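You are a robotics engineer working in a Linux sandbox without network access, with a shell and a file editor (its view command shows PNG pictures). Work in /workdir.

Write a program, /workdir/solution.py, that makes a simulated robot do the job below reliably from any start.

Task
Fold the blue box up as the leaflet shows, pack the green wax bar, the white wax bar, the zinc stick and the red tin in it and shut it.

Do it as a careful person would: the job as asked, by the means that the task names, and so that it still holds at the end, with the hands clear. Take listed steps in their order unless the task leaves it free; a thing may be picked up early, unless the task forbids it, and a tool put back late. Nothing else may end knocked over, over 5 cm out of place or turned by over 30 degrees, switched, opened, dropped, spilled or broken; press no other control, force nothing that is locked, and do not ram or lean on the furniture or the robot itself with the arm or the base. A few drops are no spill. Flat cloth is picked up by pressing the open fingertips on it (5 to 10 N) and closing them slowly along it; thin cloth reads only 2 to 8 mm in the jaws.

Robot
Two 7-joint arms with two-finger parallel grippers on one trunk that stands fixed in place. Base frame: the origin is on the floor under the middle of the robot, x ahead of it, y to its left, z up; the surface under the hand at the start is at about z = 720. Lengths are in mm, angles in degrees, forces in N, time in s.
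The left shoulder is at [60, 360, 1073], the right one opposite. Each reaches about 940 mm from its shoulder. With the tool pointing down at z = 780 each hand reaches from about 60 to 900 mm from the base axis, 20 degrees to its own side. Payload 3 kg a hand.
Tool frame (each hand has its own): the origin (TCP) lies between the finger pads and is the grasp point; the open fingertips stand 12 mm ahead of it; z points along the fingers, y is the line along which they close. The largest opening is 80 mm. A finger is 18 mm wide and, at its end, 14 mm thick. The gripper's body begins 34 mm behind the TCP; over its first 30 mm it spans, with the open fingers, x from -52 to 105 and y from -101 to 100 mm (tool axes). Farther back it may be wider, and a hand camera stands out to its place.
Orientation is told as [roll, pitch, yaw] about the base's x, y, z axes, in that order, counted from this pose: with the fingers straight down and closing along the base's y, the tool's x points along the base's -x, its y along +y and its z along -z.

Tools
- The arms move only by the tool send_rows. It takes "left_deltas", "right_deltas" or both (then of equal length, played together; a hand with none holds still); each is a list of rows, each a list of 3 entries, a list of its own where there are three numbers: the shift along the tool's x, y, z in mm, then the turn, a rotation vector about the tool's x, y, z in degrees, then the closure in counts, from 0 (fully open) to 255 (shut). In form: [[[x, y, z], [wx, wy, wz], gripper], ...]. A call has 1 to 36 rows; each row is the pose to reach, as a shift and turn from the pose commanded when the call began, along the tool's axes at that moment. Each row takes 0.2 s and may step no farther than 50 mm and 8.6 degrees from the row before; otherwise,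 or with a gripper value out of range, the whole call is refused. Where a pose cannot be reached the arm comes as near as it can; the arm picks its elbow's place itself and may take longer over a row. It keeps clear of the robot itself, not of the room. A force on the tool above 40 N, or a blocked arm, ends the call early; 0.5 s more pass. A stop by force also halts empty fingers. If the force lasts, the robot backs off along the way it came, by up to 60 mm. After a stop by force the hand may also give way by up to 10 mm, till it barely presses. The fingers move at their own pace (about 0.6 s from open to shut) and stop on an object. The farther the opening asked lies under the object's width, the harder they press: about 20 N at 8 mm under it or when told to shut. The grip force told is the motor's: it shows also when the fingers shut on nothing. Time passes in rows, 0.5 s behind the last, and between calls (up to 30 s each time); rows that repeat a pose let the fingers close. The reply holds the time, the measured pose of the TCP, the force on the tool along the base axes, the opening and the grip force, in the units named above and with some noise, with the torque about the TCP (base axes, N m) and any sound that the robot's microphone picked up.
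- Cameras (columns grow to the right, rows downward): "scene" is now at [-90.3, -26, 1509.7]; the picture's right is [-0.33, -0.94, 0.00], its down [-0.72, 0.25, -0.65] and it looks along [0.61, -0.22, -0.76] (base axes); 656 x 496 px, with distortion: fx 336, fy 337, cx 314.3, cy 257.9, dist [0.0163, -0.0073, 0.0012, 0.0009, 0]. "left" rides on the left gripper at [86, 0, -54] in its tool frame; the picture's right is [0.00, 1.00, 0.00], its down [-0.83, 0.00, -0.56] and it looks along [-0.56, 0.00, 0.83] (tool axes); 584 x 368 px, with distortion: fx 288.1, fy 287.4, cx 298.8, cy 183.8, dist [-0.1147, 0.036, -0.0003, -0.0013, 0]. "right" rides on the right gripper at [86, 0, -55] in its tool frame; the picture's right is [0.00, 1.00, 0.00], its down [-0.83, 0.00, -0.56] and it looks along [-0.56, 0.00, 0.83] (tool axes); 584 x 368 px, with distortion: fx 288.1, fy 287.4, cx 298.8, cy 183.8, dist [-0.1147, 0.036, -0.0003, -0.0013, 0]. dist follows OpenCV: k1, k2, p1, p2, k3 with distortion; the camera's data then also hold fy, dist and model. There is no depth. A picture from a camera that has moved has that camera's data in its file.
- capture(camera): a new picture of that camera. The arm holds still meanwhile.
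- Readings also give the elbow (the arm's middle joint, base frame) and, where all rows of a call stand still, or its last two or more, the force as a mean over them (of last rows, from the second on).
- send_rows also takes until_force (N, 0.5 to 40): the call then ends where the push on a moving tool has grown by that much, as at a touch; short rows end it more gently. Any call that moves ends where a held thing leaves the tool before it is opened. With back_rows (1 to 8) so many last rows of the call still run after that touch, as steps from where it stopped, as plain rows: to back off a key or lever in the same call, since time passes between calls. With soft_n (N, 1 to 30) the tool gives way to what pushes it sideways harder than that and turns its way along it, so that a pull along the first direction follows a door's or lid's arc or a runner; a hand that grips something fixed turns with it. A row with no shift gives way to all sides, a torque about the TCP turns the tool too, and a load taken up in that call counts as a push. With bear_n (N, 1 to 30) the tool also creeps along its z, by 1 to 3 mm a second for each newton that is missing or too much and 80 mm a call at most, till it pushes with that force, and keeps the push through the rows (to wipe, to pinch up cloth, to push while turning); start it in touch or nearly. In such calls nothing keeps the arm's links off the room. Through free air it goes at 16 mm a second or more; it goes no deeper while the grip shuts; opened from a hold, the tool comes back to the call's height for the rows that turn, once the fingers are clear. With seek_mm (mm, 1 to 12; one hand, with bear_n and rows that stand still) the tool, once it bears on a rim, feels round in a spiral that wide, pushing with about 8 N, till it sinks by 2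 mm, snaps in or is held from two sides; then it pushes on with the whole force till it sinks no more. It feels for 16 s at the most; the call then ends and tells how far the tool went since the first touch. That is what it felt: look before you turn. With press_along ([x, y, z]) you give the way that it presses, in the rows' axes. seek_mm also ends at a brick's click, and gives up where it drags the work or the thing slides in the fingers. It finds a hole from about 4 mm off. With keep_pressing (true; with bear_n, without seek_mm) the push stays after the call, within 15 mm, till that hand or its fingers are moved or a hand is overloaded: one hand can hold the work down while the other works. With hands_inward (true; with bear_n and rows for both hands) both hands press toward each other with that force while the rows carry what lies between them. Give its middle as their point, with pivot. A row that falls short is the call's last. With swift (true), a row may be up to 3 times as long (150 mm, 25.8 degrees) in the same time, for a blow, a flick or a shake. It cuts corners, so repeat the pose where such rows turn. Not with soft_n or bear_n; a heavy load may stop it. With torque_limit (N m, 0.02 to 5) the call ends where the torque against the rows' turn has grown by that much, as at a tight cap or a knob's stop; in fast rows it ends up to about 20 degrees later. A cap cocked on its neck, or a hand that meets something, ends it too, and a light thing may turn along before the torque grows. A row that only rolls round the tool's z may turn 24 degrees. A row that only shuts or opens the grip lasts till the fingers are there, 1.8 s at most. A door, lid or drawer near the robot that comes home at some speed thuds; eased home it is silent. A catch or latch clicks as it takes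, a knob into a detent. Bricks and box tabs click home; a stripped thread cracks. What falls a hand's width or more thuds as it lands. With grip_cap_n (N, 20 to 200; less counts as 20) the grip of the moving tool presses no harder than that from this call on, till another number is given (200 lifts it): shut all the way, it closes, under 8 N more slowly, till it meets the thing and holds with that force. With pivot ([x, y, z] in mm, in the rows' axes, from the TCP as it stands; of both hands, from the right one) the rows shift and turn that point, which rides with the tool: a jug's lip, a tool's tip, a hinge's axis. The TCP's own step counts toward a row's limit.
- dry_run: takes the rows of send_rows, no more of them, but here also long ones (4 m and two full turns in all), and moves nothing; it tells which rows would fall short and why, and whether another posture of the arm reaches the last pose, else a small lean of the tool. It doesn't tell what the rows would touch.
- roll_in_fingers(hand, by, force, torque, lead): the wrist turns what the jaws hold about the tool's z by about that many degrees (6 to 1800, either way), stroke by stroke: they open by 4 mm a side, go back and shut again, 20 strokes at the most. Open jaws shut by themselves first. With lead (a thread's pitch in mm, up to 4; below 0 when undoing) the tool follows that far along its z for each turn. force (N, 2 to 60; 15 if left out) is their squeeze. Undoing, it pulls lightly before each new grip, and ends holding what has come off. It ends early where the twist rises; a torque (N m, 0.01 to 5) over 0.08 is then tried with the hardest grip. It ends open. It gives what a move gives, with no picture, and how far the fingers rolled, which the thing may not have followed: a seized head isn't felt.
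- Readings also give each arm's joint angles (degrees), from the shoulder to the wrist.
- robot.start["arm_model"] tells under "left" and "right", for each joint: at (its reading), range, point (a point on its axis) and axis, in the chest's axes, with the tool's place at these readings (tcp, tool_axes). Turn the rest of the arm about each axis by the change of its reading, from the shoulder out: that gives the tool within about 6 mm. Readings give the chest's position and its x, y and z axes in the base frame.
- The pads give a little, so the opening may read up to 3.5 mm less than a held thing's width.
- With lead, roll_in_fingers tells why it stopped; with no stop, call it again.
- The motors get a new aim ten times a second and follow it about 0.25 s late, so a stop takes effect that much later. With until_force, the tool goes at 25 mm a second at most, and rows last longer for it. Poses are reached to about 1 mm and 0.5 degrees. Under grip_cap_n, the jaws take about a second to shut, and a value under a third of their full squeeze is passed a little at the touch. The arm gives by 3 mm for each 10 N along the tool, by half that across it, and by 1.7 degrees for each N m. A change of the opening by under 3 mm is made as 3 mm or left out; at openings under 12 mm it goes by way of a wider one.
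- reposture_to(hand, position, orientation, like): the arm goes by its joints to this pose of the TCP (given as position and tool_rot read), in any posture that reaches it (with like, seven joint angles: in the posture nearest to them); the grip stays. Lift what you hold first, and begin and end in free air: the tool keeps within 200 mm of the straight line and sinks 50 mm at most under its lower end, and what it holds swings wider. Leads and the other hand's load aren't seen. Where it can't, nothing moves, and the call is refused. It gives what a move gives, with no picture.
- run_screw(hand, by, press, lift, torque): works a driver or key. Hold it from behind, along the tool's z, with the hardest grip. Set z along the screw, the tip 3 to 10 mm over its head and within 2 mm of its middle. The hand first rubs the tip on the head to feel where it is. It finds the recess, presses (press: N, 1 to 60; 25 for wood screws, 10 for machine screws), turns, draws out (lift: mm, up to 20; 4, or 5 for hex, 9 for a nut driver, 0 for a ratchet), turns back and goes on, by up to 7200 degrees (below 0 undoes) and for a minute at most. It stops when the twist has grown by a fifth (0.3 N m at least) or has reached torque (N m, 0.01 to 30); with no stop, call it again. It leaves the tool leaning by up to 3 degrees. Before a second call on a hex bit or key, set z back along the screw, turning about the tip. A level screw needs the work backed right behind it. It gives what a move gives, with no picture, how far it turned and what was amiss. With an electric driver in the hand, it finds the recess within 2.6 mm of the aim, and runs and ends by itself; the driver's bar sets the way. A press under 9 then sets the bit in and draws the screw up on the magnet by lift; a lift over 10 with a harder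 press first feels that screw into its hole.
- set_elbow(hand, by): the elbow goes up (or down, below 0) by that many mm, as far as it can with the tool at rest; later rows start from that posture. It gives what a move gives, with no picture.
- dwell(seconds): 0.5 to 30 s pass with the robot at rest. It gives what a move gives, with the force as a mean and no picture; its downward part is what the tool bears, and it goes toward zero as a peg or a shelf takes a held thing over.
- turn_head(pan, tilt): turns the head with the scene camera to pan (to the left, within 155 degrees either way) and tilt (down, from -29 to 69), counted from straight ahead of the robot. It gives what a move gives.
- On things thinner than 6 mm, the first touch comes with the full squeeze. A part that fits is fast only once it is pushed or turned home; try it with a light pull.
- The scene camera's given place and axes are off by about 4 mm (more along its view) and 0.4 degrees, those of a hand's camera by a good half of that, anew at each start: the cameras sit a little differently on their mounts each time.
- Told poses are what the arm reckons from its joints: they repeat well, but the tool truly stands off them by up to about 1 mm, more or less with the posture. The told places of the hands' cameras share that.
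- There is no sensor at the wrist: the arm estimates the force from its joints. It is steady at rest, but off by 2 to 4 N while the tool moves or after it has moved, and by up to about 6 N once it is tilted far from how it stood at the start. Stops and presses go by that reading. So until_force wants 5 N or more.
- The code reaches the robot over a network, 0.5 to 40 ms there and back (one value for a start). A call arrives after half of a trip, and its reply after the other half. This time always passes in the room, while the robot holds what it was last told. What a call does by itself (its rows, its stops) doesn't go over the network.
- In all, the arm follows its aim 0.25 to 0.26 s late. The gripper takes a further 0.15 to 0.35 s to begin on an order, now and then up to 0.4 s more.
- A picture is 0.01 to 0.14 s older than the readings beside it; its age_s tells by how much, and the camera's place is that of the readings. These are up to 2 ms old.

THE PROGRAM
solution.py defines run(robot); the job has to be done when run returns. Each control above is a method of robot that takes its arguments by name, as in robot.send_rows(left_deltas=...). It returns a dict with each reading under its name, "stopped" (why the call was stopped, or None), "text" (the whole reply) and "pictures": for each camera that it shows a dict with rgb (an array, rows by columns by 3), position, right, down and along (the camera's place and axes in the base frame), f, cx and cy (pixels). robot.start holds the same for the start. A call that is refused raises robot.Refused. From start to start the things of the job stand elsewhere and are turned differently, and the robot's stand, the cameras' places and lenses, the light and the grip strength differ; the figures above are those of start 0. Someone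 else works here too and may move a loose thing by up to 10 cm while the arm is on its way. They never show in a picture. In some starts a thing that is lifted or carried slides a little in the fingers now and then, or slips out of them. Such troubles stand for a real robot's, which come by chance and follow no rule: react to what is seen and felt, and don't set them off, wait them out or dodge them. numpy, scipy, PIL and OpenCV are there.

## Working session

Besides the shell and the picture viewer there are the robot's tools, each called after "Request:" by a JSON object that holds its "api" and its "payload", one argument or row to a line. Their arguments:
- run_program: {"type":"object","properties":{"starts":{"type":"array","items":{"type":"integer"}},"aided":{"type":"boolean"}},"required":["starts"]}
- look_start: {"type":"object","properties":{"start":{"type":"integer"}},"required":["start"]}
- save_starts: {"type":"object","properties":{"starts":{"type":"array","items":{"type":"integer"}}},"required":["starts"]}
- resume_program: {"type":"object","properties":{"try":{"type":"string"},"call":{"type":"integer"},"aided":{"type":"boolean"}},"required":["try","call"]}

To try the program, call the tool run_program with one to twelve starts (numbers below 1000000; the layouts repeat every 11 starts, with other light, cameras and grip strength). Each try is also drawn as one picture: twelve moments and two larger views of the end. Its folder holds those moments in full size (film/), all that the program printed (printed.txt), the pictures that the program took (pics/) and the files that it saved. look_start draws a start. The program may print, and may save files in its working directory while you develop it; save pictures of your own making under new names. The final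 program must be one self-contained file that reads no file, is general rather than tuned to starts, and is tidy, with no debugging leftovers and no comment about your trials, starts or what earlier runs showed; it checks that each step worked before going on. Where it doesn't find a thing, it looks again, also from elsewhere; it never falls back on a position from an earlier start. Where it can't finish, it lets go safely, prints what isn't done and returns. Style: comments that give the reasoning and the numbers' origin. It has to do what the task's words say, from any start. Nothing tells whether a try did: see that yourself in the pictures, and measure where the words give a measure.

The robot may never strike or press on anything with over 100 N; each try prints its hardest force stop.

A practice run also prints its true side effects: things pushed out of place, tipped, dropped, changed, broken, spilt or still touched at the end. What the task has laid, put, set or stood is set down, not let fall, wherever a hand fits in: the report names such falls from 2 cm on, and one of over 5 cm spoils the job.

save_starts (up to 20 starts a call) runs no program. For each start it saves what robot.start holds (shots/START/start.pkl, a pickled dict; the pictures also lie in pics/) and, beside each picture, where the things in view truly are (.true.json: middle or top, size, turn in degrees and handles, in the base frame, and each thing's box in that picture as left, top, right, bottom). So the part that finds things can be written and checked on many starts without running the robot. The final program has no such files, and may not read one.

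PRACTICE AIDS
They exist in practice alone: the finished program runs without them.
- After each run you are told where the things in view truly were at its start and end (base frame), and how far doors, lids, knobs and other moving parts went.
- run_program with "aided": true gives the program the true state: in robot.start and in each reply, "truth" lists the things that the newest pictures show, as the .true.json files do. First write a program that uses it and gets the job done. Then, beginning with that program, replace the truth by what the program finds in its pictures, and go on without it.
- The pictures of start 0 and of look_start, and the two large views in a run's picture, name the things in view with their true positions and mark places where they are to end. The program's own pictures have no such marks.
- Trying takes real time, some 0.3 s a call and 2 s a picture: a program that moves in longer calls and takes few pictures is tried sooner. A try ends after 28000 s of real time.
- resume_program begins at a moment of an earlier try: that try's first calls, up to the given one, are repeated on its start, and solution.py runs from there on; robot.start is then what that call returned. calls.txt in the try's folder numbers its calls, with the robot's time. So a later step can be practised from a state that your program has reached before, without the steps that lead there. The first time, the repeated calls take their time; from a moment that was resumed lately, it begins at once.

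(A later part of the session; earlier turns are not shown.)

```bash
cd /workdir && cat src/6_job* && wc -l src/*
```

```text
# ---------------------------------------------------------------- the job

EYE = 340.0  # from this height the hand camera sees the whole blank, at about 1 mm a pixel


class Job:
    def __init__(self, robot):
        self.robot, self.link = robot, Link(robot)
        self.left, self.right = self.link.left, self.link.right
        self.box, self.table, self.stations, self.picture = Box(), None, None, None
        self.bias = np.zeros(3)  # the right hand camera's offset on its mount, in the tool frame
        self.things = [Thing("green wax bar", (75, 48, 24), "green"),
                       Thing("white wax bar", (75, 48, 24), "white"),
                       Thing("zinc stick", (70, 27, 26), "yellow"),
                       Thing("red tin", (48, 48, 22), "red")]
        self.packed = []

    def until(self, aim, done, act, tries=4):
        """Act until a look shows that the aim is reached."""
        for tried in range(tries + 1):
            try:
                if done():
                    return
                if tried < tries:
                    log("==", aim, "t%.0f" % self.link.reply["time"])  # DEV
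                    act()
            except Mishap as mishap:
                print(f"Getting {aim}: {mishap}")
                log("MISHAP", str(mishap)[:70], "|", where(mishap))  # DEV
                self.let_go()
        raise GiveUp(f"could not get {aim}")

    def let_go(self):
        """Unload, open and lift whichever hand is down."""
        for hand in (self.right, self.left):
            for _ in range(3):
                p, R = hand.pose()
                jaw = hand.read("gripper_width")
                if p[2] > TABLE + 195:
                    break
                with suppress(Mishap):
                    hand.move(p + 2 * Z, R, step=4)
                    hand.set_jaw(min(80, jaw + 12) if jaw > 1.5 else 0, grip_cap_n=200)
                    hand.rise(200)
        if self.left.p[1] < 300:
            self.left_aside()

    def left_aside(self):
        """The left hand waits higher than the leaflet stands, out of the camera's view."""
        if self.left.p[1] > 700 and self.right.p[1] > -120:  # the wrists would meet
            self.right.fly(np.array([500, -300, 0.0]), upright(-X), height=290)
        if norm(self.left.p[:2] - [410, 330]) > 5:
            self.left.fly(np.array([410, 330, 0.0]), upright(-X), height=320)

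    def left_away(self):
        """The left hand leaves the whole table to the right one."""
        if self.left.p[1] < 700:
            self.left_aside()
            self.left.fly(np.array([200, 720, 0.0]), upright(rot(Z, 40) @ -X), height=320)

    # ------------------------------------------------------------ looking

    def overview(self, turn=0):
        """The head camera's picture with both arms out of its way."""
        self.left_away()
        aside = rot(Z, turn - 72)
        self.right.fly([*SHOULDER["right"], 0] + aside @ [440, 0, 0],
                       upright(aside @ rot(Z, 32) @ -X), height=290)
        reply = self.robot.capture(camera="scene")
        keep(reply, "scene", "scene", self)  # DEV
        return reply["pictures"]["scene"]

    def photograph(self, point, camera_side):
        """The right hand's picture from straight over that point, the fingers tipped aside."""
        R = leaning(camera_side, -22)
        p = [*point[:2], TABLE + EYE] + 22 * camera_side - R @ CAMERA
        ray = p[:2] - SHOULDER["right"]
        p[:2] = SHOULDER["right"] + ray * np.clip(norm(ray), 370, 700) / norm(ray)  # within reach
        self.right.fly(p, R, 80)
        reply = self.robot.capture(camera="right")
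        keep(reply, "right", "hand", self)  # DEV
        self.picture = Picture(reply["pictures"]["right"], R @ self.bias)
        for k in (-1, 1):  # the pale fingers could pass for the white bar
            self.picture.paint_over(p + [[x, k * y, z] for x in (-11, 11) for y, z in (
                (38, 6), (57, 6), (74, -34), (38, -34))] @ R.T)
        return self.picture

    def easier(self, point, camera_side):
        """That side or its opposite, whichever twists the right wrist less."""
        return min(camera_side, -camera_side,
                   key=lambda side: abs(self.right.twist(point, upright(side))))

    def look(self, *bent):
        """Measure the box from above. If it is not where it was, search for it."""
        box = self.box
        # Seen from over the tray, a finger would hide one of the wings.
        y = 170 if any(PANELS[name].parent == "lid" for name in bent) else 50
        for attempt in range(4):
            known, middle = dict(box.state), box.at(0, y)
            picture = self.photograph(middle, self.easier(middle, box.axes[:, 0]))
            found = box.fit(picture, bent)
            report(self, picture)  # DEV
            if found and norm(box.at(0, y) - middle) < 30:
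                return
            if not found:
                box.state = known
                box.search(Picture(self.overview()) if attempt == 2 else picture, 45)
        raise GiveUp("the box does not look as it should")

    def views(self):
        """Pictures of the whole table: the head camera's, then the hand camera's along an arc."""
        for turn in (0, -35):
            yield Picture(self.overview(turn))
        for swing in (-35, -5, 25, 50):
            place = [*SHOULDER["right"], TABLE] + rot(Z, swing) @ [580, 0, 0]
            if lookup(self.table.room, [place])[0] > 60:
                yield self.photograph(place, rot(Z, swing) @ -Y)

    def look_for(self, thing, trail=()):
        """Measure a thing from straight above: where it was, along its trail, or anywhere."""
        table, free = self.table, self.table.room > 10
        known = [] if thing.place is None else [thing.place, *trail]
        sightings = (thing.place for view in self.views() if thing.spot(view, table, free))
        for place in chain(known, sightings):
            for _ in range(2):
                side = rot(Z, bearing(place[:2] - SHOULDER["right"])) @ -Y
                picture = self.photograph(place, side)
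                if not thing.spot(picture, table, free & (norm(GRID - place) < 150)):
                    break
                thing.measure(picture, table)
                report_thing(thing)  # DEV
                if norm(thing.place - place) < 35:
                    return
                place = thing.place
        raise GiveUp(f"the {thing.name} is nowhere to be seen")

    def survey(self):
        """Find everything with the head camera, and learn how the hand camera sits."""
        box = self.box
        for turn in (0, 25, -35):
            data = self.overview(turn)
            scene = Picture(data)
            hidden = hidden_by_arms(scene, self.link)
            box.search(scene, 180)
            box.refine(scene, ["x", "y", "yaw"], (2, 2, 1, 1))
            with suppress(Mishap):
                table = self.table = Table(scene, hidden, box)
                free = table.room > 0
                # The arms are as white as the one bar.
                found = [thing.spot(scene, table, free & ~(hidden & (thing.colour == "white")))
                         for thing in self.things]
                if all(found) and box.agreement(scene) > 0.55:
                    break
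        if self.table is None:
            raise GiveUp("the table does not show")
        from_head = box.at(0, 50)
        self.until("the blank measured by the hand camera", self.calibrate, self.look)
        error = box.at(0, 50) - from_head
        if norm(error) < 20:  # the head camera's own offset, which shifts the maps alike
            self.table = Table(Picture(data, error), hidden, box)
        for thing in self.things:
            if thing.place is None:
                self.look_for(thing)
        self.table.set_apart(self.things)
        self.stations = self.table.choose_stations()
        log("station", np.unique(list(self.stations.values()), axis=0).tolist(), "bias", self.bias, "head error", error)  # DEV

    def calibrate(self):
        """Seen with the hand turned half round, the blank shifts by twice the camera's offset.

        Its known size tells the camera's height.
        """
        box, seen = self.box, []
        middle = box.at(0, 50)
        side = -self.easier(middle, box.axes[:, 0])
        twist = self.right.twist(middle, upright(side))
        side = rot(Z, np.clip(twist, -140, 140) - twist) @ side
        for camera_side in (side, -side):
            picture = self.photograph(middle, camera_side)
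            box.refine(picture, ["x", "y", "z", "yaw"], (6, 5, 4, 3, 2, 1, 1, 1))
            seen.append(box.at(0, 50))
            agreement, box.state["z"] = box.agreement(picture), 0.0
            if agreement < 0.7:
                return False
        true = np.array([*np.mean(seen, axis=0)[:2], TABLE])
        if norm(true - seen[1]) > 18:
            return False
        self.bias = self.right.R.T @ (true - seen[1])
        box.state["x"] += true[0] - seen[1][0]
        box.state["y"] += true[1] - seen[1][1]
        return True

    # ------------------------------------------------------------ moving things

    def around(self, thing):
        """Points on the card's edges and on the tops of the other things."""
        edges = [np.linspace(outline, np.roll(outline, 1, 0), 24).reshape(-1, 3)
                 for outline, _ in self.box.sheets()]
        tops = [other.place + other.rim(other.yaw, grow) + other.size[2] * Z
                for other in self.things if other is not thing for grow in (0, -10)]
        return np.vstack(edges + tops)

    def choose_grip(self, thing, last, spans, shifts):
        """Tool axes, shift along the thing, width gripped, the jaws' play and the fingers' room.

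        The jaws span its width (1) or its length (0). The fingers keep clear of what
        lies near, and the wrist stays near the twist that it is to have at the last.
        """
        ray, solid = thing.place[:2] - SHOULDER["right"], self.around(thing)
        solid, grips = KDTree(solid[solid[:, 2] > TABLE + 9, :2]), {}
        turns = range(0, 360, 15 if thing.round else 180)
        for span, shift, turn, play in product(spans, shifts, turns, (22, 14, 10, 8)):
            width = thing.size[span]
            if width + play > 80 or abs(shift) > thing.size[1 - span] / 2 - 10:
                continue
            R = upright(rot(Z, thing.yaw + 90 * (1 - span) + turn) @ X)
            middle = thing.place + shift * R[:, 0]
            sweep = [k * (width + FINGER + gap) / 2 for k in (-1, 1) for gap in (0, play)]
            fingers = middle + np.outer(sweep, R[:, 1])
            room = solid.query(fingers[:, :2])[0].min() - FINGER / 2
            twist = self.right.twist(middle, R)
            across_reach = abs(R[:2, 1] @ ray) / norm(ray) * short_of(760, norm(ray))
            cost = (50 * short_of(room, 10) - 10 * play + 4 * abs(shift)
                    + abs(twist - last) + 50 * short_of(145, abs(twist)) + 20 * across_reach
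                    + 4 * short_of(lookup(self.table.room, [middle + R @ CAMERA])[0], 0))
            grips[cost] = R, shift, width, play, room
        return grips[min(grips)]

    def carry(self, thing, goal, camera_side=None, by_ends=False):
        """Take a thing that was just measured, and set its foot down at the goal.

        It travels just high enough to pass the box's walls. If it stands on edge or
        allows no proper grip, it is taken in any way and only laid flat in the open.
        """
        hand, box = self.right, self.box
        last = -45 if camera_side is None else hand.twist(goal, upright(camera_side))
        R, shift, width, play, room = self.choose_grip(thing, last, [0 if by_ends else 1], [0])
        awkward = thing.standing or thing.misses > 1 or room < 0
        if awkward:
            goal, camera_side = self.table.choose_opening(thing.place, self.around(thing)), None
            R, shift, width, play, room = self.choose_grip(thing, -45, [0, 1], range(-24, 25, 8))
            if room < 0 and not thing.standing and self.slide(thing, self.way_out(thing)):
                return
        x, y, _ = box.axes.T @ (thing.place - box.at(0, 0))
        start = thing.place + CARD * Z * (abs(x) < 130 and -155 < y < 266)
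        ray, first = start[:2] - SHOULDER["right"], hand.twist(start, R)
        # Taken by its ends, the stick is set so close to the back wall that the hand has to
        # lean away from the lid.
        lean = -15 if by_ends else 0
        if camera_side is None:
            last = np.clip(first, -100, 100)
            # Beyond its upright reach the hand leans toward its shoulder.
            lean = 25 * ramp(norm(ray), 750, 810) * -np.sign(R[:2, 0] @ ray)
        grip, R = shift * R[:, 0], leaning(R[:, 0], lean)
        # The fingertips stay 11 mm over the thing's foot, and the gripper's body over its top.
        grip += max(16, thing.size[2] - 32) * Z - 7 * R[:, 2]
        log("carry", thing.name, "awkward" * int(awkward), thing.size, shift, width, play, goal)  # DEV
        hand.fly(start + grip, R, width + play, height=170)
        held = self.take(thing, start + grip, None if awkward else width)

        others = [other for other in self.things if other is not thing and other not in self.packed]
        way = self.table.choose_way(thing.place, np.array([*goal[:2], TABLE]), others)
        x, y, _ = ((way - box.at(0, 0)) @ box.axes).T
        past_lid = box["back wall"] > 10 and ((abs(x) < 210) & (y > 60)).any()
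        height = 180 if past_lid else 49 if box["left side"] + box["right side"] > 20 else 36
        height += hand.p[2] - start[2] - grip[2]
        swing = last + bearing(goal[:2] - SHOULDER["right"]) - first - bearing(ray)
        turns = [rot(Z, k * swing) for k in np.linspace(0, 1, len(way))]
        poses = [(p + turn @ grip + height * Z, turn @ R) for p, turn in zip(way, turns)]
        try:
            hand.move(*poses[0], step=12, holding=True)
            hand.path(poses[1:], step=25, turn=6, hold=1, holding=True)
            if hand.read("gripper_width") < held - 4:
                raise Mishap(f"the {thing.name} slipped out of the fingers")
            # A touch well above the goal means that something lies under it.
            short = hand.lower_to(goal + turns[-1] @ grip)
            log("set", thing.name, "short %.1f" % short, hand.read("gripper_width"))  # DEV
            if short > 12 and not awkward:
                hand.path(poses[::-1], step=25, turn=6, holding=True)
                raise Mishap(f"there is no room for the {thing.name} where it should go")
        except Mishap:
            thing.upset, thing.misses = True, 1
            if hand.read("gripper_width") > held - 4:
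                hand.lower_to(np.array([*hand.p[:2], TABLE + grip[2]]))
            raise
        finally:
            thing.place = np.array([*hand.point(-R.T @ grip)[:2], TABLE])
            thing.trail = way[::-4]
        thing.yaw += swing
< truncated lines 290-368 >
...ok_for(thing, thing.trail)
                return parking() is None and not thing.standing

            if parking() is not None:
                self.until(f"the {thing.name} out of the way", parked,
                           lambda: self.carry(thing, parking()), tries=8)
                self.look()  # a flight from there straight down to the box could graze the leaflet
        return route

    def box_pose(self):
        return np.array([self.box["x"], self.box["y"], self.box["yaw"]])

    def tow(self, name):
        """Slide the box toward a station, by a wall or, while it is flat, by its slots."""
        hand, box = self.right, self.box
        route = self.clear_way(name)
        walls = [x * HALF_X for side, x in SIDES.items() if box[f"{side} side"] > 70]
        flat, middle, (ex, ey, _) = not walls, box.at(0, 0), box.axes.T
        spot, along = box.at(0, -62, CARD) if flat else box.at(walls[0], 0, 44), ey
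        if box["back wall"] > 10:  # the raised lid leaves the gripper room only at the front
            spot, along = box.at(0, 3.5 - HALF_Y, 44), ex
        swings = route[:, 2] - box["yaw"]
        swings += flat * np.clip(swings, -3, 3)  # the fingers' play in the slots
        frames = [(np.array([x, y, TABLE]), rot(Z, swing))
                  for (x, y, _), swing in zip(route, swings)]

        def stretch(side):
            """How far the wrist can follow the route, and how easily."""
            twists = np.abs([hand.twist(origin + turn @ (spot - middle), upright(turn @ side))
                             for origin, turn in frames])
            return np.cumprod(twists < 135).sum(), -twists.max()

        side = max(along, -along, key=stretch)
        frames = frames[:stretch(side)[0]]
        if flat:
            # Trailing fingertips slide, and leading ones dig in; but the wrist needs room.
            origin, turn = frames[-1]
            forward = (origin + turn @ (spot - middle) - spot) @ ey < -2 * abs(swings[-1])
            lean = -22 if forward and norm(box.at(0, -145)[:2] - SHOULDER["right"]) > 370 else 22
            hand.hold_down(spot, side, lean * side @ ey, 76, 11, height=170)
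        else:
            hand.fly(spot, upright(side), 30, height=170)
            hand.move(spot + 25 * Z)
            hand.lower_to(spot)
            hand.move(None, None, 0, hold=5, grip_cap_n=20)
        way = [(origin + turn @ (hand.p - middle), turn @ hand.R) for origin, turn in frames]
        try:
            hand.path(way, step=12, turn=4, hold=1, until_force=26)
        finally:
            reached = np.argmin([norm(p - hand.pose()[0]) for p, _ in way])
            box.state.update(zip(("x", "y", "yaw"), route[reached]))
        note(hand, "towed")  # DEV
        hand.set_jaw(max(hand.jaw, 30))
        hand.rise(130)

    def ready_for(self, name):
        """Whether the box lies nearly as well for the work on that panel as at its station."""
        pose, station = self.box_pose(), self.stations[name]
        return (norm((pose - station)[:2]) < 20 and abs(wrap(pose[2] - station[2])) < 7
                and self.table.lack(pose, name) < self.table.lack(station, name) + 12)

    def settle(self, name):
        """Make sure, from the newest look, that the box is ready and nothing lies near it."""
        def tow_and_look():
            try:
                self.tow(name)
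            except Mishap as mishap:
                print(f"Sliding the box: {mishap}")
                self.let_go()
            self.look()

        x, y, _ = np.moveaxis((GRID - self.box.at(0, 0)) @ self.box.axes, -1, 0)
        near = (abs(x) < 200) & (abs(y - 35) < 305) & (self.table.room > 25)
        picture = self.picture
        for thing in self.things:
            seen = Thing(thing.name, thing.flat, thing.colour)
            # Cut by the picture's edge, a thing seems shifted by up to half its length.
            if (thing not in self.packed and seen.spot(picture, self.table, near)
                    and norm(seen.place - thing.place) > thing.flat[0] / 2):
                self.left_away()
                self.look_for(thing, [seen.place])
                self.look()
                self.clear_way(name)
        self.until("the box to where both arms reach it", lambda: self.ready_for(name),
                   tow_and_look, tries=10)

    # ------------------------------------------------------------ the leaflet's steps

    def raise_side(self, side):
        """The right hand works near the side's back end, clear of the left one at the front."""
        box, name, starts = self.box, f"{side} side", 2

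        def done():
            self.left_aside()
            self.look(name, f"{side} front ear", f"{side} back ear")
            return box[name] >= 85

        def act():
            nonlocal starts
            self.settle(name)
            ey = box.axes[:, 1]
            if starts and box[name] < 65:
                # From above, a started panel looks much like a flat one, so the grip has to tell.
                held = start_fold(self.right, box, name, 45 * Y, ey)
                starts = 0 if held else starts - 1
                return
            starts = 2
            self.left_aside()
            waiting = box.at(0, 200), upright(ey), 0, 130
            self.right.fly(*waiting)
            self.left.hold_down(box.at(0, -100, CARD), -ey, 15, 80, 29)
            push_over(self.right, box, name, 45 * Y, ey, 152)
            self.right.fly(*waiting)

        self.until(f"the {name} folded up", done, act, tries=18)

    def raise_sides(self):
        self.clear_way("left side")
        for side in SIDES:
            self.raise_side(side)

    def fold_ears(self, end):
        box, names = self.box, [f"{side} {end} ear" for side in SIDES]

        def done():
            self.left_aside()
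            self.look(*names)
            return min(box[name] for name in names) >= 78

        def act():
            due = [name for name in WORK if name in names and box[name] < 78]
            self.settle(due[0])
            self.left_aside()
            if end == "front":
                self.right.hold_down(box.at(0, 135, CARD), box.axes[:, 1], 15, 80, 22)
            else:
                self.hold_front_wall()
            for name in filter(self.ready_for, due):
                fold_ear(self.left if end == "front" else self.right, box, name.split()[0], end)

        self.until(f"the {end} ears folded in", done, act, tries=5)

    def hold_front_wall(self, lean=36):
        """The left hand pins the tray by its doubled front wall, leaning out of the other's way.

        The fingertips hold on the wall's outer edge, but would slide off its inner one.
        """
        box, ey = self.box, self.box.axes[:, 1]
        self.right.fly(box.at(0, 170), upright(box.axes[:, 0]), height=230)
        top = box.at(0, -HALF_Y - WALL * cos(box["front wall"]), WALL + CARD)
        self.left.hold_down(top + 1.5 * ey, -ey, lean, 80)
        note(self.left, "wall top")  # DEV

    def lock_front_wall(self):
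        box, pressed = self.box, False

        def standing():
            return box["front wall"] > 80 and box["inner wall"] > 80

        def done():
            self.left_aside()
            self.look("front wall")
            return standing() and pressed

        def act():
            nonlocal pressed
            pressed = False
            self.settle("front wall")
            self.left_aside()
            if standing():  # a push on the wall's top clicks the tabs home
                self.hold_front_wall(lean=0)
                pressed = True
            elif box["inner wall"] < 15:
                # The wall top is too narrow to stay flat, so the bend centres on its middle.
                self.right.fly(box.at(0, 200), upright(box.axes[:, 1]), height=130)
                start_fold(self.left, box, "inner wall", 0 * X, box.axes[:, 0], 5)
            else:
                roll_front_wall(self.left, self.right, box)

        self.until("the front wall rolled over and locked", done, act, tries=14)

    def hold_floor(self):
        """The left hand pins the tray's floor, while the right one waits over the lid."""
        box, ey = self.box, self.box.axes[:, 1]
        self.left_aside()
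        self.right.fly(box.at(0, 220), upright(box.axes[:, 0]), height=250)
        self.left.hold_down(box.at(0, -20, CARD), -ey, 5, 80, 29)

    def raise_lid(self):
        """No finger gets under card that lies flat, so the flap's edge is lifted a little first."""
        box, starts = self.box, 2

        def done():
            self.left_aside()
            self.look("back wall", "lid flap")
            return box["back wall"] > 33

        def act():
            nonlocal starts
            self.settle("back wall")
            if starts and box["back wall"] < 8 and box["lid flap"] < 19:
                side = self.easier(box.at(0, 236), box.axes[:, 0])
                held = start_fold(self.right, box, "lid flap", 0 * X, side)
                starts = 0 if held else starts - 1
                return
            starts = 2
            self.hold_floor()
            raise_back_wall(self.right, box)

        self.clear_way("back wall")
        self.until("the back wall raised", done, act, tries=12)

    def fold_lid(self):
        box = self.box

        def bend(name, enough, act):
            def done():
                self.right.rise(250)
                self.left_aside()
                self.look("back wall", name)
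                return box[name] >= enough

            def settle_and_act():
                self.settle(name)
                self.left_aside()
                act()

            self.until(f"the {name} folded in", done, settle_and_act, tries=8)

        def flap():
            self.hold_front_wall()
            fold_flap(self.right, box)

        def wing(side):
            self.hold_floor()
            if box[f"{side} lid wing"] < 22:
                start_wing(self.right, box, side)
            else:
                squeeze_wing(self.right, self.left, box, side)

        bend("lid flap", 48, flap)
        bend("right lid wing", 88, lambda: wing("right"))
        bend("left lid wing", 88, lambda: wing("left"))
        self.clear_way("lid")
        self.settle("lid")

    def pack(self):
        """The bars lie along the sides, the stick along the back, the tin between the bars."""
        box = self.box
        green, white, stick, tin = self.things
        self.left_away()

        def put(thing, x, y, camera_side, by_ends=False):
            def done():
                self.look()
                self.look_for(thing, thing.trail)
                askew = wrap(2 * (thing.yaw - box["yaw"] - 90 * (not by_ends))) / 2
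                # A bar may as well lie nearer its wall, since both are shifted afterwards.
                off = min(norm(thing.place - box.at(k * x, y)) for k in np.linspace(1, 1.6, 7))
                return (off < 6 and (thing.round or abs(askew) < 7)
                        and not thing.standing and not thing.misses)

            def act():
                self.carry(thing, box.at(x, y, CARD), box.axes @ camera_side, by_ends)

            self.until(f"the {thing.name} packed", done, act, tries=10)
            self.packed.append(thing)

        put(green, -42, -11, Y)
        put(white, 42, -11, Y)
        lane = self.part_bars(green, white)
        put(stick, 0, 46, Y, by_ends=True)
        put(tin, lane, -11, X)

    def part_bars(self, *bars):
        """The fingers needed room beside the bars; now the tin needs it between them.

        Each bar goes 53 mm from the middle: from 59 on, a lid wing would land on it.
        Tells where the lane between them lies.
        """
        hand, box, aim, most = self.right, self.box, 53, 57

        def offset(bar):
            return (bar.place - box.at(0, 0)) @ box.axes[:, 0]

        def done():
            self.look()
            for bar in bars:
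                self.look_for(bar)
            left, right = map(offset, bars)
            return right - left > 2 * aim - 4 and max(-left, right) < most

        def act():
            ex, ey, _ = box.axes.T
            if max(abs(offset(bar)) for bar in bars) > aim - 4:  # only a correction is left
                bar = max(bars, key=lambda bar: abs(abs(offset(bar)) - aim))
                self.slide(bar, (aim * np.sign(offset(bar)) - offset(bar)) * ex)
                return
            # The shut fingers push slowly; opening the jaws instead would fling the bars.
            gap, reach = (bars[0].place + bars[1].place) / 2 + 27 * Z, aim - 24 - FINGER
            hand.fly(gap, upright(ey), 0, height=170)
            hand.move(gap + 25 * Z)
            if hand.lower_to(gap) > 4:
                raise Mishap("the fingers did not get between the wax bars")
            for x in (-reach, reach, 0):
                hand.move(box.at(x, -11, 27), step=2, hold=1)
                note(hand, "part")  # DEV
            hand.rise(170)

        self.until("the wax bars pushed apart", done, act, tries=6)
        return np.mean([*map(offset, bars)])

    def shut(self):
        box, pushed = self.box, False

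        def done():
            self.left_aside()
            if pushed:
                self.look("lid")
            # Shut is 180; the pale band along the lid's edge makes it read up to 7 less.
            return box["back wall"] + box["lid"] > 169

        def act():
            nonlocal pushed
            self.look()
            self.settle("lid")
            self.left_aside()
            pushed = True
            shut_lid(self.right, self.left, box)

        self.until("the lid shut", done, act)

    def steps(self):
        return [("find the box and the things", self.survey),
                ("raise the sides", self.raise_sides),
                ("fold the front ears in", lambda: self.fold_ears("front")),
                ("roll the front wall over", self.lock_front_wall),
                ("fold the back ears in", lambda: self.fold_ears("back")),
                ("raise the back wall", self.raise_lid),
                ("fold the flap and the wings", self.fold_lid),
                ("pack the four things", self.pack),
                ("shut the lid", self.shut)]


def run(robot):
    robot = spy(robot)  # DEV
    job = Job(robot)
    steps = job.steps()
    steps = resume(job, steps)  # DEV
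    try:
        while steps:
            checkpoint(job, steps)  # DEV
            steps[0][1]()
            steps.pop(0)
        print("The box is folded, packed and shut.")
    except (GiveUp, Mishap, robot.Refused) as trouble:
        print(f"Stopped: {trouble}. Not done: " + "; ".join(name for name, _ in steps) + ".")
        log(traceback.format_exc())  # DEV
    try:
        job.let_go()
    except (Mishap, robot.Refused) as trouble:
        print(f"The hands could not be moved clear: {trouble}")
   81 src/1_head.py
  160 src/2_arm.py
  366 src/3_vision.py
  195 src/4_plan.py
  426 src/5_fold.py
  729 src/6_job.py
 1957 total
```

```bash
cd /workdir && cat src/5_fold*
```

```text
# ---------------------------------------------------------------- bending the card

def start_fold(hand, box, name, along, camera_side, extra=0.0):
    """Bend a flat panel to 40 degrees, so that it rests at about 20 and a finger gets under it.

    The inner finger pins the neighbouring panel to the table. The outer finger's pad
    bites the free edge, and the hand rocks about the inner fingertip. The 20 N bite
    would drag that fingertip, so the arm presses hard and also pulls inward, as far
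    as the table's friction allows. Tells whether the edge stayed on the pad.
    """
    panel, press, pull = PANELS[name], 28, 6
    out, width = box.axes @ panel.out, panel.width + extra
    axis, R = np.cross(out, Z), upright(camera_side)
    pivot = box.at(*(panel.hinge + along)[:2], CARD) + (panel.width - 75 - FINGER) * out
    ray = pivot[:2] - SHOULDER[hand.name]
    level = -1.6  # the tilt with one fingertip on the card and one on the table
    offset = np.zeros(3)  # the command's lead over the true pose: it makes the forces

    def pose(jaw, tilt, outward=0.0, up=0.0, load=0.0):
        # The fingertip's rounded corner lets the hand sink as it tilts.
        p = pivot + offset + outward * out + (up - 1.5 * ramp(tilt, 0, 8)) * Z
        p += rot(axis, tilt) @ ((FINGER + jaw / 2) * out + TIP * Z)
        # The wrist yields 1.7 degrees a N m to the off-centre load, and more toward the shoulder.
        lever = jaw / 2 - 12 + FINGER * ramp(tilt, -1, 3) - 15 * out[:2] @ ray / norm(ray)
        return p, rot(axis, tilt + 1.7e-3 * load * lever) @ R

    def correction(down=press, inward=pull):
        return GIVE * (hand.force() - down * Z - inward * out)

    # The outer fingertip comes down beside the edge and skims up to it, 1.2 mm over the table.
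    skim = (75 + FINGER) * sin(3) + 1.2 - CARD
    hand.fly(*pose(75, -3, 7), 75)
    hand.move(*pose(75, -3, 7, skim + 5), hold=3)
    hand.tare()
    way = [pose(75, -3, 7, skim), pose(75, -3, -2, skim), pose(75, level, -2, -1.5)]
    offset -= 2 * out + 6 * Z
    hand.path([*way, pose(75, level, load=press / 2)], step=2.5, turn=0.7, hold=2)
    for _ in range(3):
        offset += correction()
        hand.move(*pose(75, level, load=press), step=3, hold=2)
        if norm(correction()) < 1:
            break
    if hand.point(TIP * Z)[2] > TABLE + CARD + 4:
        raise Mishap("the fingers did not come down on flat card")
    # The jaws follow the edge like a spring. They close by 5 of the 7 mm asked, so the bite
    # fades before the steep panel can lever the inner finger loose.
    jaw = 74
    for _ in range(2):
        hand.move(*pose(jaw, level, load=press), jaw - 7, hold=1, grip_cap_n=20)
        slid, jaw = jaw - hand.read("gripper_width"), hand.read("gripper_width")
        pivot += slid * out
        if slid < 2.5:
            break
    note(hand, "bite")  # DEV
    offset += 0.6 * correction(press - 1)
    to_crease = jaw + 1.2 + FINGER - width  # the pad gives 1.2
    for angles in np.array_split(np.linspace(2, 40, 18), 3):
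        way = []
        for angle in angles:
            # The pad's end rolls from the cut edge's middle to its lower corner.
            edge = np.array([to_crease + width * cos(angle) + CARD / 2 * sin(angle),
                             width * sin(angle) - CARD / 2 * (cos(angle) + ramp(angle, 17, 0))])
            jaw, tilt = norm(edge) - FINGER, bearing(edge)
            way.append(pose(jaw, tilt, load=press))
        hand.path(way, hold=2)
        offset += 0.8 * correction(press - 2)
    hand.dwell(5.5)
    held = hand.read("gripper_force") > 2
    note(hand, "lifted %d" % held)  # DEV
    # Jaws that move under the full press jolt the arm; with none, they shoot the blank away.
    offset += GIVE * (pull - 2) * out
    offset[2] *= 0.4
    hand.move(*pose(jaw, tilt, load=press / 2), step=3, hold=1)
    hand.move(*pose(jaw + 2, tilt, load=press / 2), hand.read("gripper_width") + 3, hold=2)
    offset[2] = 0
    hand.path([pose(jaw + 2, tilt, up=2), pose(jaw + 2, tilt, 8, 5)], step=4)
    hand.rise(100)
    return held


def push_over(hand, box, name, along, camera_side, final):
    """Sweep a started panel over to that angle with the back of the shut fingers.

    The other hand holds the blank. It takes about 5 N, and up to 18 N for a side
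    wall whose ears come down on their neighbours.
    """
    panel = PANELS[name]
    out, width, hinge = box.axes @ panel.out, panel.width, box.at(*panel.hinge + along)

    def pose(angle, gap=0):
        lean = np.interp(angle, [15, 35, 60, 84], [9, 13, 13, 0])  # outward, to ease the start
        if angle <= 80:  # the finger's back bears on the panel's edge
            outward = width * cos(angle) - 1 - 2 * ramp(angle, 80, 60)  # the arm gives
            up = max(lean / 2 - 0.5, width * sin(angle) - min(12, angle / 4))
        else:  # its corner bears on the panel's face
            lever = width - np.interp(angle, [95, 130], [13, 8])
            outward = lever * cos(angle) + 0.5 * sin(angle)
            up = lever * sin(angle) - CARD / 2 * cos(angle)
        turn = rot(np.cross(Z, out), lean)
        corner = hinge + (outward + gap) * out + up * Z
        return corner + turn @ (FINGER * out + TIP * Z), turn @ upright(camera_side)

    start = 65 if box[name] > 70 else 15
    p, R = pose(start, 9)
    hand.move(np.array([*p[:2], TABLE + 100]), R)
    hand.move(p, hold=1)
    hand.tare()
    for part in np.array_split(np.linspace(start, final, int((final - start) / 6)), 5):
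        hand.path([pose(angle) for angle in part], step=5, hold=1)
        note(hand, "push%.0f" % part[-1])  # DEV
        if hand.force() @ out > 20:
            raise Mishap(f"the {name} does not give way")
    goal, normal = hand.p, out * sin(final) - Z * cos(final)
    for _ in range(6):
        short = (hand.pose()[0] - goal) @ normal
        if short < 0.5:
            break
        spare = 26 - hand.force() @ normal
        hand.move(hand.p - min(1.15 * short, 0.33 * spare) * normal, hold=7)
    hand.dwell(SET_TIME)
    note(hand, "over %.1f" % short)  # DEV
    back = np.linspace(final, 0.5 * final, 7)
    hand.path([*map(pose, back[1:]), pose(back[-1], 7)], step=10)
    hand.rise(100)


def fold_ear(hand, box, side, end):
    """Swing an ear in about its upright crease with shut fingers; the blank is held."""
    ex, ey, _ = box.axes.T
    across, along = -SIDES[side] * ex, ey if end == "front" else -ey
    foot = box.at(0, 0, CARD / 2) - HALF_X * across - 66.5 * along
    # The wrist leans outward where the arm's reach allows, so that only the fingertip touches.
    lean = np.interp(norm(foot[:2] - SHOULDER[hand.name]), [345, 380, 750, 785], [2, 10, 10, 2])

    def pose(angle, gap=0):
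        # A low push spares the side wall at first; a high one later keeps the ear's
        # tip from dipping into the floor's slot.
        height = np.interp(angle, [20, 55, 95, 130], [16, 22, 29, 26])
        turn = rot(np.cross(across, Z), lean * ramp(angle, 130, 70))
        # The finger's corners that can meet the ear: it widens from 15 mm above its end.
        flare = FINGER + 0.65 * max(0, 23 - height)
        corners = np.array([turn @ (x * across + (up - TIP) * Z) + half * along
                            for x in (-9, 9)
                            for half, up in ((FINGER, 0), (FINGER, 15), (flare, 38 - height))])
        corners += (height + TIP - CARD / 2) * Z
        give = np.interp(angle, [0, 30, 90, 140], [6, 2, 6, 10])  # the side wall's own lean
        inward = across * cos(give) + Z * sin(give)
        ear = -cos(angle) * along + sin(angle) * inward
        normal = -sin(angle) * along - cos(angle) * inward
        contact = np.average(corners, axis=0, weights=np.exp(-corners @ normal / 2))
        wanted = [35 - contact @ ear, CARD / 2 + gap - min(corners @ normal), 0]
        p = foot + np.linalg.solve([ear, normal, Z], wanted) + (height + TIP - CARD / 2) * Z
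        return p, turn @ upright(ex)

    hand.fly(*pose(-35, 7), 0)
    hand.move(*pose(-35, 7))
    for angles in (range(-30, 46, 15), range(60, 101, 10), np.linspace(110, 153, 4)):
        hand.path([pose(angle) for angle in angles], step=8, hold=1)
    hand.dwell(SET_TIME)
    note(hand, "ear")  # DEV
    hand.path([pose(angle) for angle in range(138, 60, -15)], step=10)
    hand.rise(70)
    if end == "front":
        # A crease sticks within some 3 degrees. A slanting tap on the ear's top pulls the
        # side wall upright, so that the ear lies low enough for the wall to roll over it.
        base = foot - 8 * along + (TIP - CARD / 2) * Z
        hand.move(base + 17 * across + 58 * Z, upright(ex))
        hand.path([(base + x * across + z * Z,) for x, z in ((17, 48), (22, 43), (30, 37))],
                  step=6, hold=1)
        hand.move(base + 26 * across + 44 * Z)
    hand.rise(100)


def roll_front_wall(hand, holder, box):
    """Raise the front wall and roll the inner wall over the ears until its tabs sit home.

    Poses are told by the outer finger's pad end: how far it lies inside and above the
    front crease, with the hand's tilt and the jaw.
    """
    ex, ey, _ = box.axes.T

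    def pose(inside, up, tilt, jaw, order=None):
        turn = rot(ex, tilt)
        p = box.at(0, inside - HALF_Y, up + CARD / 2) + turn @ (TIP * Z + jaw / 2 * ey)
        return p, turn @ upright(ex), jaw if order is None else order

    def on_arc(radius, angle, tilt, jaw=0, shift=0.0):
        """The same, told by where the inner finger's back corner lies about the crease."""
        return pose(shift - radius * cos(angle) - (jaw + FINGER) * cos(tilt),
                    radius * sin(angle) - (jaw + FINGER) * sin(tilt), tilt, jaw)

    def go(*way, hold=1, **options):
        hand.path(way, step=6, turn=4, hold=hold, **options)
        note(hand, "roll")  # DEV

    # A wall that has sprung back from an earlier roll is already curled.
    curled = box["inner wall"] > 42
    holder.hold_down(box.at(0, 135 if curled else 45, CARD), ey, 16, 50)
    first = pose(-42, 24, 30, 50) if curled else on_arc(92, 1.6, 4)
    hand.fly(*first)
    hand.move(*first, hold=1)
    hand.tare()
    if curled:
        go(pose(-22, 28, 37, 50), pose(0, 30, 37, 50))
        go(pose(0, 30, 33, 42), pose(0, 30, 25, 35), hold=2)
        keys = [(0, 29, 14, 35), (0, 26, 5, 32)]
    else:
        # The edge holds on the finger's back only if it is pressed with about 7 N.
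        shift = 0.0
        for _ in range(4):
            go(on_arc(81, 1.8, 4, shift=shift), hold=2)
            push = -hand.force() @ ey
            if 4 < push < 11:
                break
            shift += 0.33 * (7 - push)
        go(*(on_arc(*k, shift=shift) for k in ((79.5, 6, 11), (78, 12, 19), (75, 22, 28))))
        go(on_arc(72, 35, 35), on_arc(70, 50, 37))
        go(on_arc(68, 65, 37), on_arc(67, 80, 37), on_arc(66, 92, 37))
        # The ears stop the front wall. The outer finger drops behind it, and the inner
        # one curls the rest over.
        go(*(on_arc(66, 92, 37, jaw) for jaw in (7, 14, 21, 28, 35)), hold=2)
        go(on_arc(66, 110, 37, 35))
        go(pose(-9, 31, 33, 35))
        go(pose(-6, 30, 25, 35))
        holder.rise(90)
        holder.move(holder.p + 100 * ey + 40 * Z)
        keys = [(-5, 29, 14, 35), (-4, 26, 5, 32)]
    for key in (*keys, (-1, 21, 0, 32), (-1, 15, 0, 32), (-1, 8, 0, 32)):
        go(pose(*key), hold=2, grip_cap_n=60)
        if hand.force()[2] > 27:
            raise Mishap("the inner wall jams on its way down")
    # The tabs slide along the floor. They would jam there if the inner pad did not rise a little.
    go(pose(-1, 10, 1, 28, 24), pose(-1, 10, 2, 24), hold=3)
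    go(pose(-1, 10.5, 4, 21, 17), pose(-1, 11, 6, 17), hold=3)
    go(pose(-1, 11, 5, 13, 4), hold=0)
    # Rocking the hand forward walks them to the slots, and rocking it back rubs them in.
    for _ in range(5):
        go(pose(-1, 11, 4, 10, 4), hold=4)
        go(pose(-1.5, 10, 0, 10, 4), pose(-2.5, 8, -4, 10, 4), pose(-3.5, 6, -8, 10, 4), hold=4)
        if "click" in hand.link.reply["text"]:
            break
        go(pose(-3, 9, -5, 10, 4), hold=2)
    go(pose(-2, 9, -2, 10, 4))
    go(pose(-2, 9, -2, 10, 60), hold=6)
    hand.rise(110)


def raise_back_wall(hand, box):
    """Lift the lid by the flap's started edge, then push the back wall upright; the tray is held.

    Poses are told by the fingertips' leading edge in the box frame, and the hand's lean.
    """
    def pose(y, z, lean=40):
        R = leaning(box.axes[:, 1], lean)
        return box.at(0, y, z) - R @ [-9, 0, TIP], R, 50

    hand.fly(*pose(274, 4.5, 10))
    hand.move(*pose(274, 4.5, 10), hold=1)
    hand.tare()  # DEV
    hand.path([pose(257, 5.5, 13), pose(248, 27, 20), pose(230, 55, 28)], step=4, hold=1)
    note(hand, "lifted")  # DEV
    # The gripper's body clears the lid only once that is upright. Until then the push is high
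    # and bends the lid's crease too, so this part is too quick for it to take much of a set.
    hand.path([pose(206, 83, 36), pose(173, 118), pose(129, 135), pose(95, 127), pose(82, 92),
               pose(76, 52)], step=25)
    hand.move(*pose(65, 52), step=4, hold=1)
    hand.dwell(3)
    note(hand, "raised")  # DEV
    hand.path([pose(110, 55), pose(240, 120)], step=15)
    hand.move(*pose(240, 230, 20))
    # The next look starts from where these creases usually come to rest.
    box.state.update({"back wall": 45.0, "lid": 3.0, "lid flap": 29.0})


def on_lid(box, point, turn, ahead=0.0):
    """The pose of a hand that reaches over the raised lid's end, with that point between its tips.

    Point and turn are told in the lid's frame: x as the box's, y from the lid's crease to the
    flap, z out of its inner face. The back wall is taken to stand that much ahead of its rest.
    """
    wall = box.axes @ rot(X, box["back wall"] + ahead)
    lid = wall @ rot(X, box["lid"])
    R = lid @ turn @ np.stack([X, Z, -Y], axis=1)
    return box.at(0, HALF_Y, CARD / 2) + WALL * wall[:, 1] + lid @ point - TIP * R[:, 2], R


def pinch_and_turn(hand, pose, start, final):
    """Take a panel by its faces and turn it about its crease; pose gives the grip at each angle."""
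    p, R = pose(start)
    with suppress(OutOfReach):  # the arm is most stretched where it only lines up
        hand.fly(p - 45 * R[:, 2], R, 40, height=250)
    with suppress(OutOfReach):
        hand.move(p - 45 * R[:, 2], R)
    hand.tare()  # DEV
    hand.move(p, R, step=8, hold=1)
    hand.move(None, None, 0, hold=6, grip_cap_n=45)
    note(hand, "pinched")  # DEV
    if hand.read("gripper_width") < 1:
        raise Mishap("the jaws missed the card")
    hand.path([pose(angle) for angle in np.linspace(start, final, 10)], step=10, turn=5, hold=1)
    hand.dwell(SET_TIME)
    note(hand, "turned")  # DEV
    hand.path([pose(angle) for angle in np.linspace(final, 0.6 * final, 5)], step=15)
    hand.set_jaw(30)
    hand.move(hand.p - 50 * hand.R[:, 2], step=15)
    note(hand, "left")  # DEV


def fold_flap(hand, box):
    """Bend the flap; the lid sinks meanwhile, which keeps the wrist off the holding hand."""
    def pose(angle):
        turn = rot(X, angle)
        return on_lid(box, LID * Y + turn @ (11 * Y), turn, -15 * ramp(angle, 60, 102))

    pinch_and_turn(hand, pose, box["lid flap"], 102)
    box.state["lid flap"] = 58.0


def start_wing(hand, box, side):
    """Bend a flat wing far enough for a pad to get behind its edge."""
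    k = SIDES[side]

    def pose(angle):
        turn = rot(-k * Y, angle)
        return on_lid(box, 87 * k * X + turn @ [22 * k, 96, 0], turn @ rot(-k * Z, 25))

    pinch_and_turn(hand, pose, 0, 72)


def squeeze_wing(hand, holder, box, side):
    """Fold a started wing against the lid: one pad backs the lid, the other follows the edge."""
    k, inset = SIDES[side], 5  # the edge is to lie that far within the pad's inner corner
    origin, yaw, (p0, R0) = box.at(0, 0), box["yaw"], holder.pose()

    def pose(angle, jaw, slack=0, gap=0, ahead=8):
        edge = np.array([k * (87 + 31 * cos(angle) + CARD / 2 * sin(angle) + gap), 99,
                         31 * sin(angle) - CARD / 2 * cos(angle)])
        roll = np.degrees(np.arccos((edge[2] + CARD / 2 + slack) / norm([jaw, inset])))
        tilt = np.interp(jaw, [30, 60], [38, 12])  # outward, to get round the flap's corner
        turn = rot(-k * Z, tilt) @ rot(k * Y, roll - bearing([jaw, inset]))
        return *on_lid(box, edge + turn @ [k * (9 - inset), 0, -jaw / 2], turn, ahead), jaw

    def go(*key, **options):
        # The push may slide the box, which draws the holding hand most of the way along.
        p, R = holder.pose()
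        x, y, _ = origin + 1.2 * (p - p0)
        box.state.update(x=x, y=y, yaw=yaw + 1.2 * wrap(bearing(R[:, 1]) - bearing(R0[:, 1])))
        hand.move(*pose(*key), **options)

    # Once the lid leans on the rear pad, its place is known better than any picture tells.
    p, R, jaw = pose(20, 80, gap=10, ahead=-7)
    hand.fly(p - 60 * R[:, 2], R, jaw, height=250)
    hand.move(p - 60 * R[:, 2])
    hand.tare()  # DEV
    hand.path([(p,), pose(20, 80, gap=10)], step=8, hold=1)
    note(hand, "straddled")  # DEV
    # Until the wing is upright it would jam between the pads, so the rear one stands off.
    for angle, slack in ((30, 0), (50, 0), (68, 4), (90, 5), (108, 5), (118, 6), (124, 7)):
        go(angle, 80, slack, step=2.5, turn=2)
    go(124, 80, 7, hold=12)
    note(hand, "pushed")  # DEV
    hand.path([pose(90, 80, 5), pose(40, 80), pose(40, 60)[:2]], step=6)
    for angle, jaw in ((45, 60), (62, 60), (80, 60), (96, 55), (110, 48), (123, 40), (136, 31),
                       (148, 22), (159, 14)):
        go(angle, jaw, step=5, turn=4, hold=2, grip_cap_n=20)
        note(hand, "sq%d" % angle)  # DEV
    hand.dwell(SET_TIME)
    note(hand, "squeezed")  # DEV
    for angle, jaw in ((136, 31), (105, 50), (55, 62)):
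        go(angle, jaw, step=4, turn=6, hold=1)
    hand.move(*pose(55, 62, ahead=-4), step=8)
    hand.move(hand.p - 70 * hand.R[:, 2], step=15)
    note(hand, "left")  # DEV


def shut_lid(hand, helper, box):
    """Push the lid over while the helper backs the front wall and then tucks the flap in."""
    ex, ey, _ = box.axes.T

    def helping(y, z, lean):
        R = leaning(-ey, lean)
        return box.at(22, y, z) - R @ [-9, 0, TIP], R, 80

    def pushing(slope, behind=False):
        """The open hand with the lid at that slope: 0 is flat open, 180 shut."""
        lid = max(7 * ramp(slope, 37, 77), slope - 90)
        tilt = np.interp(slope, [164, 180], [30, 16])
        turn, ahead = rot(ex, slope), rot(ex, -tilt) @ -ey
        edge = (box.at(-22, HALF_Y, CARD / 2) + WALL * rot(ex, slope - lid) @ ey
                + turn @ (LID * ey - CARD / 2 * Z))
        if behind:  # the rear finger backs the back wall against the helper's push
            tip = edge - (LID + (80 * cos(tilt) - 2) / cos(slope)) * turn @ ey
        elif slope > 180 - tilt:  # the front fingertip presses on the lid
            tip = edge - 60 * turn @ ey
        else:  # the front finger's back pushes the lid
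            overlap = np.interp(slope, [60, 100, 150], [14, 18, 46])
            tip = edge - overlap * rot(ex, max(slope, 90 - tilt)) @ ey - FINGER * ahead
        R = rot(ex, -tilt) @ upright(ex)
        return tip - 40 * ahead - TIP * R[:, 2], R, 80

    helper.fly(*helping(-86, 37, 36))
    helper.move(*helping(-86, 37, 36))
    helper.move(*helping(-70, 37, 36), step=5)
    # The lid may have sagged to 28 degrees; the hand comes down well behind that.
    p, R, jaw = pushing(28)
    hand.fly(p + 25 * ey, R, jaw, height=290)
    hand.move(p + 25 * ey)
    for part in np.array_split(np.linspace(28, 163.5, 20), 5):
        hand.path([pushing(slope) for slope in part], step=15, hold=1, until_force=15)
        note(hand, "shut%.0f" % part[-1])  # DEV
    hand.move(*pushing(163.5, behind=True), step=3, hold=1)
    # The flap's tip now hangs just over the front wall.
    helper.path([helping(-88, 40, 36), helping(-84, 49, 15), helping(-76, 49, 15)], step=8)
    helper.path([helping(-70, 47.5, 15), helping(-63, 45, 15), helping(-56, 44.5, 15)],
                step=2, hold=2)
    note(helper, "tuck")  # DEV
    hand.path([pushing(slope, behind=True) for slope in (165, 167, 169, 171)], step=3, hold=2)
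    note(hand, "171")  # DEV
    helper.path([helping(-80, 46, 15), helping(-110, 50, 30)], step=8)
    hand.path([pushing(slope, behind=True) for slope in (174, 177, 180.5)], step=3, hold=2)
    hand.dwell(SET_TIME + 2)
    note(hand, "180")  # DEV
    hand.move(hand.p + 15 * Z + 3 * ey, step=3)
    hand.move(hand.p + 100 * Z + 60 * ey, step=15)
```

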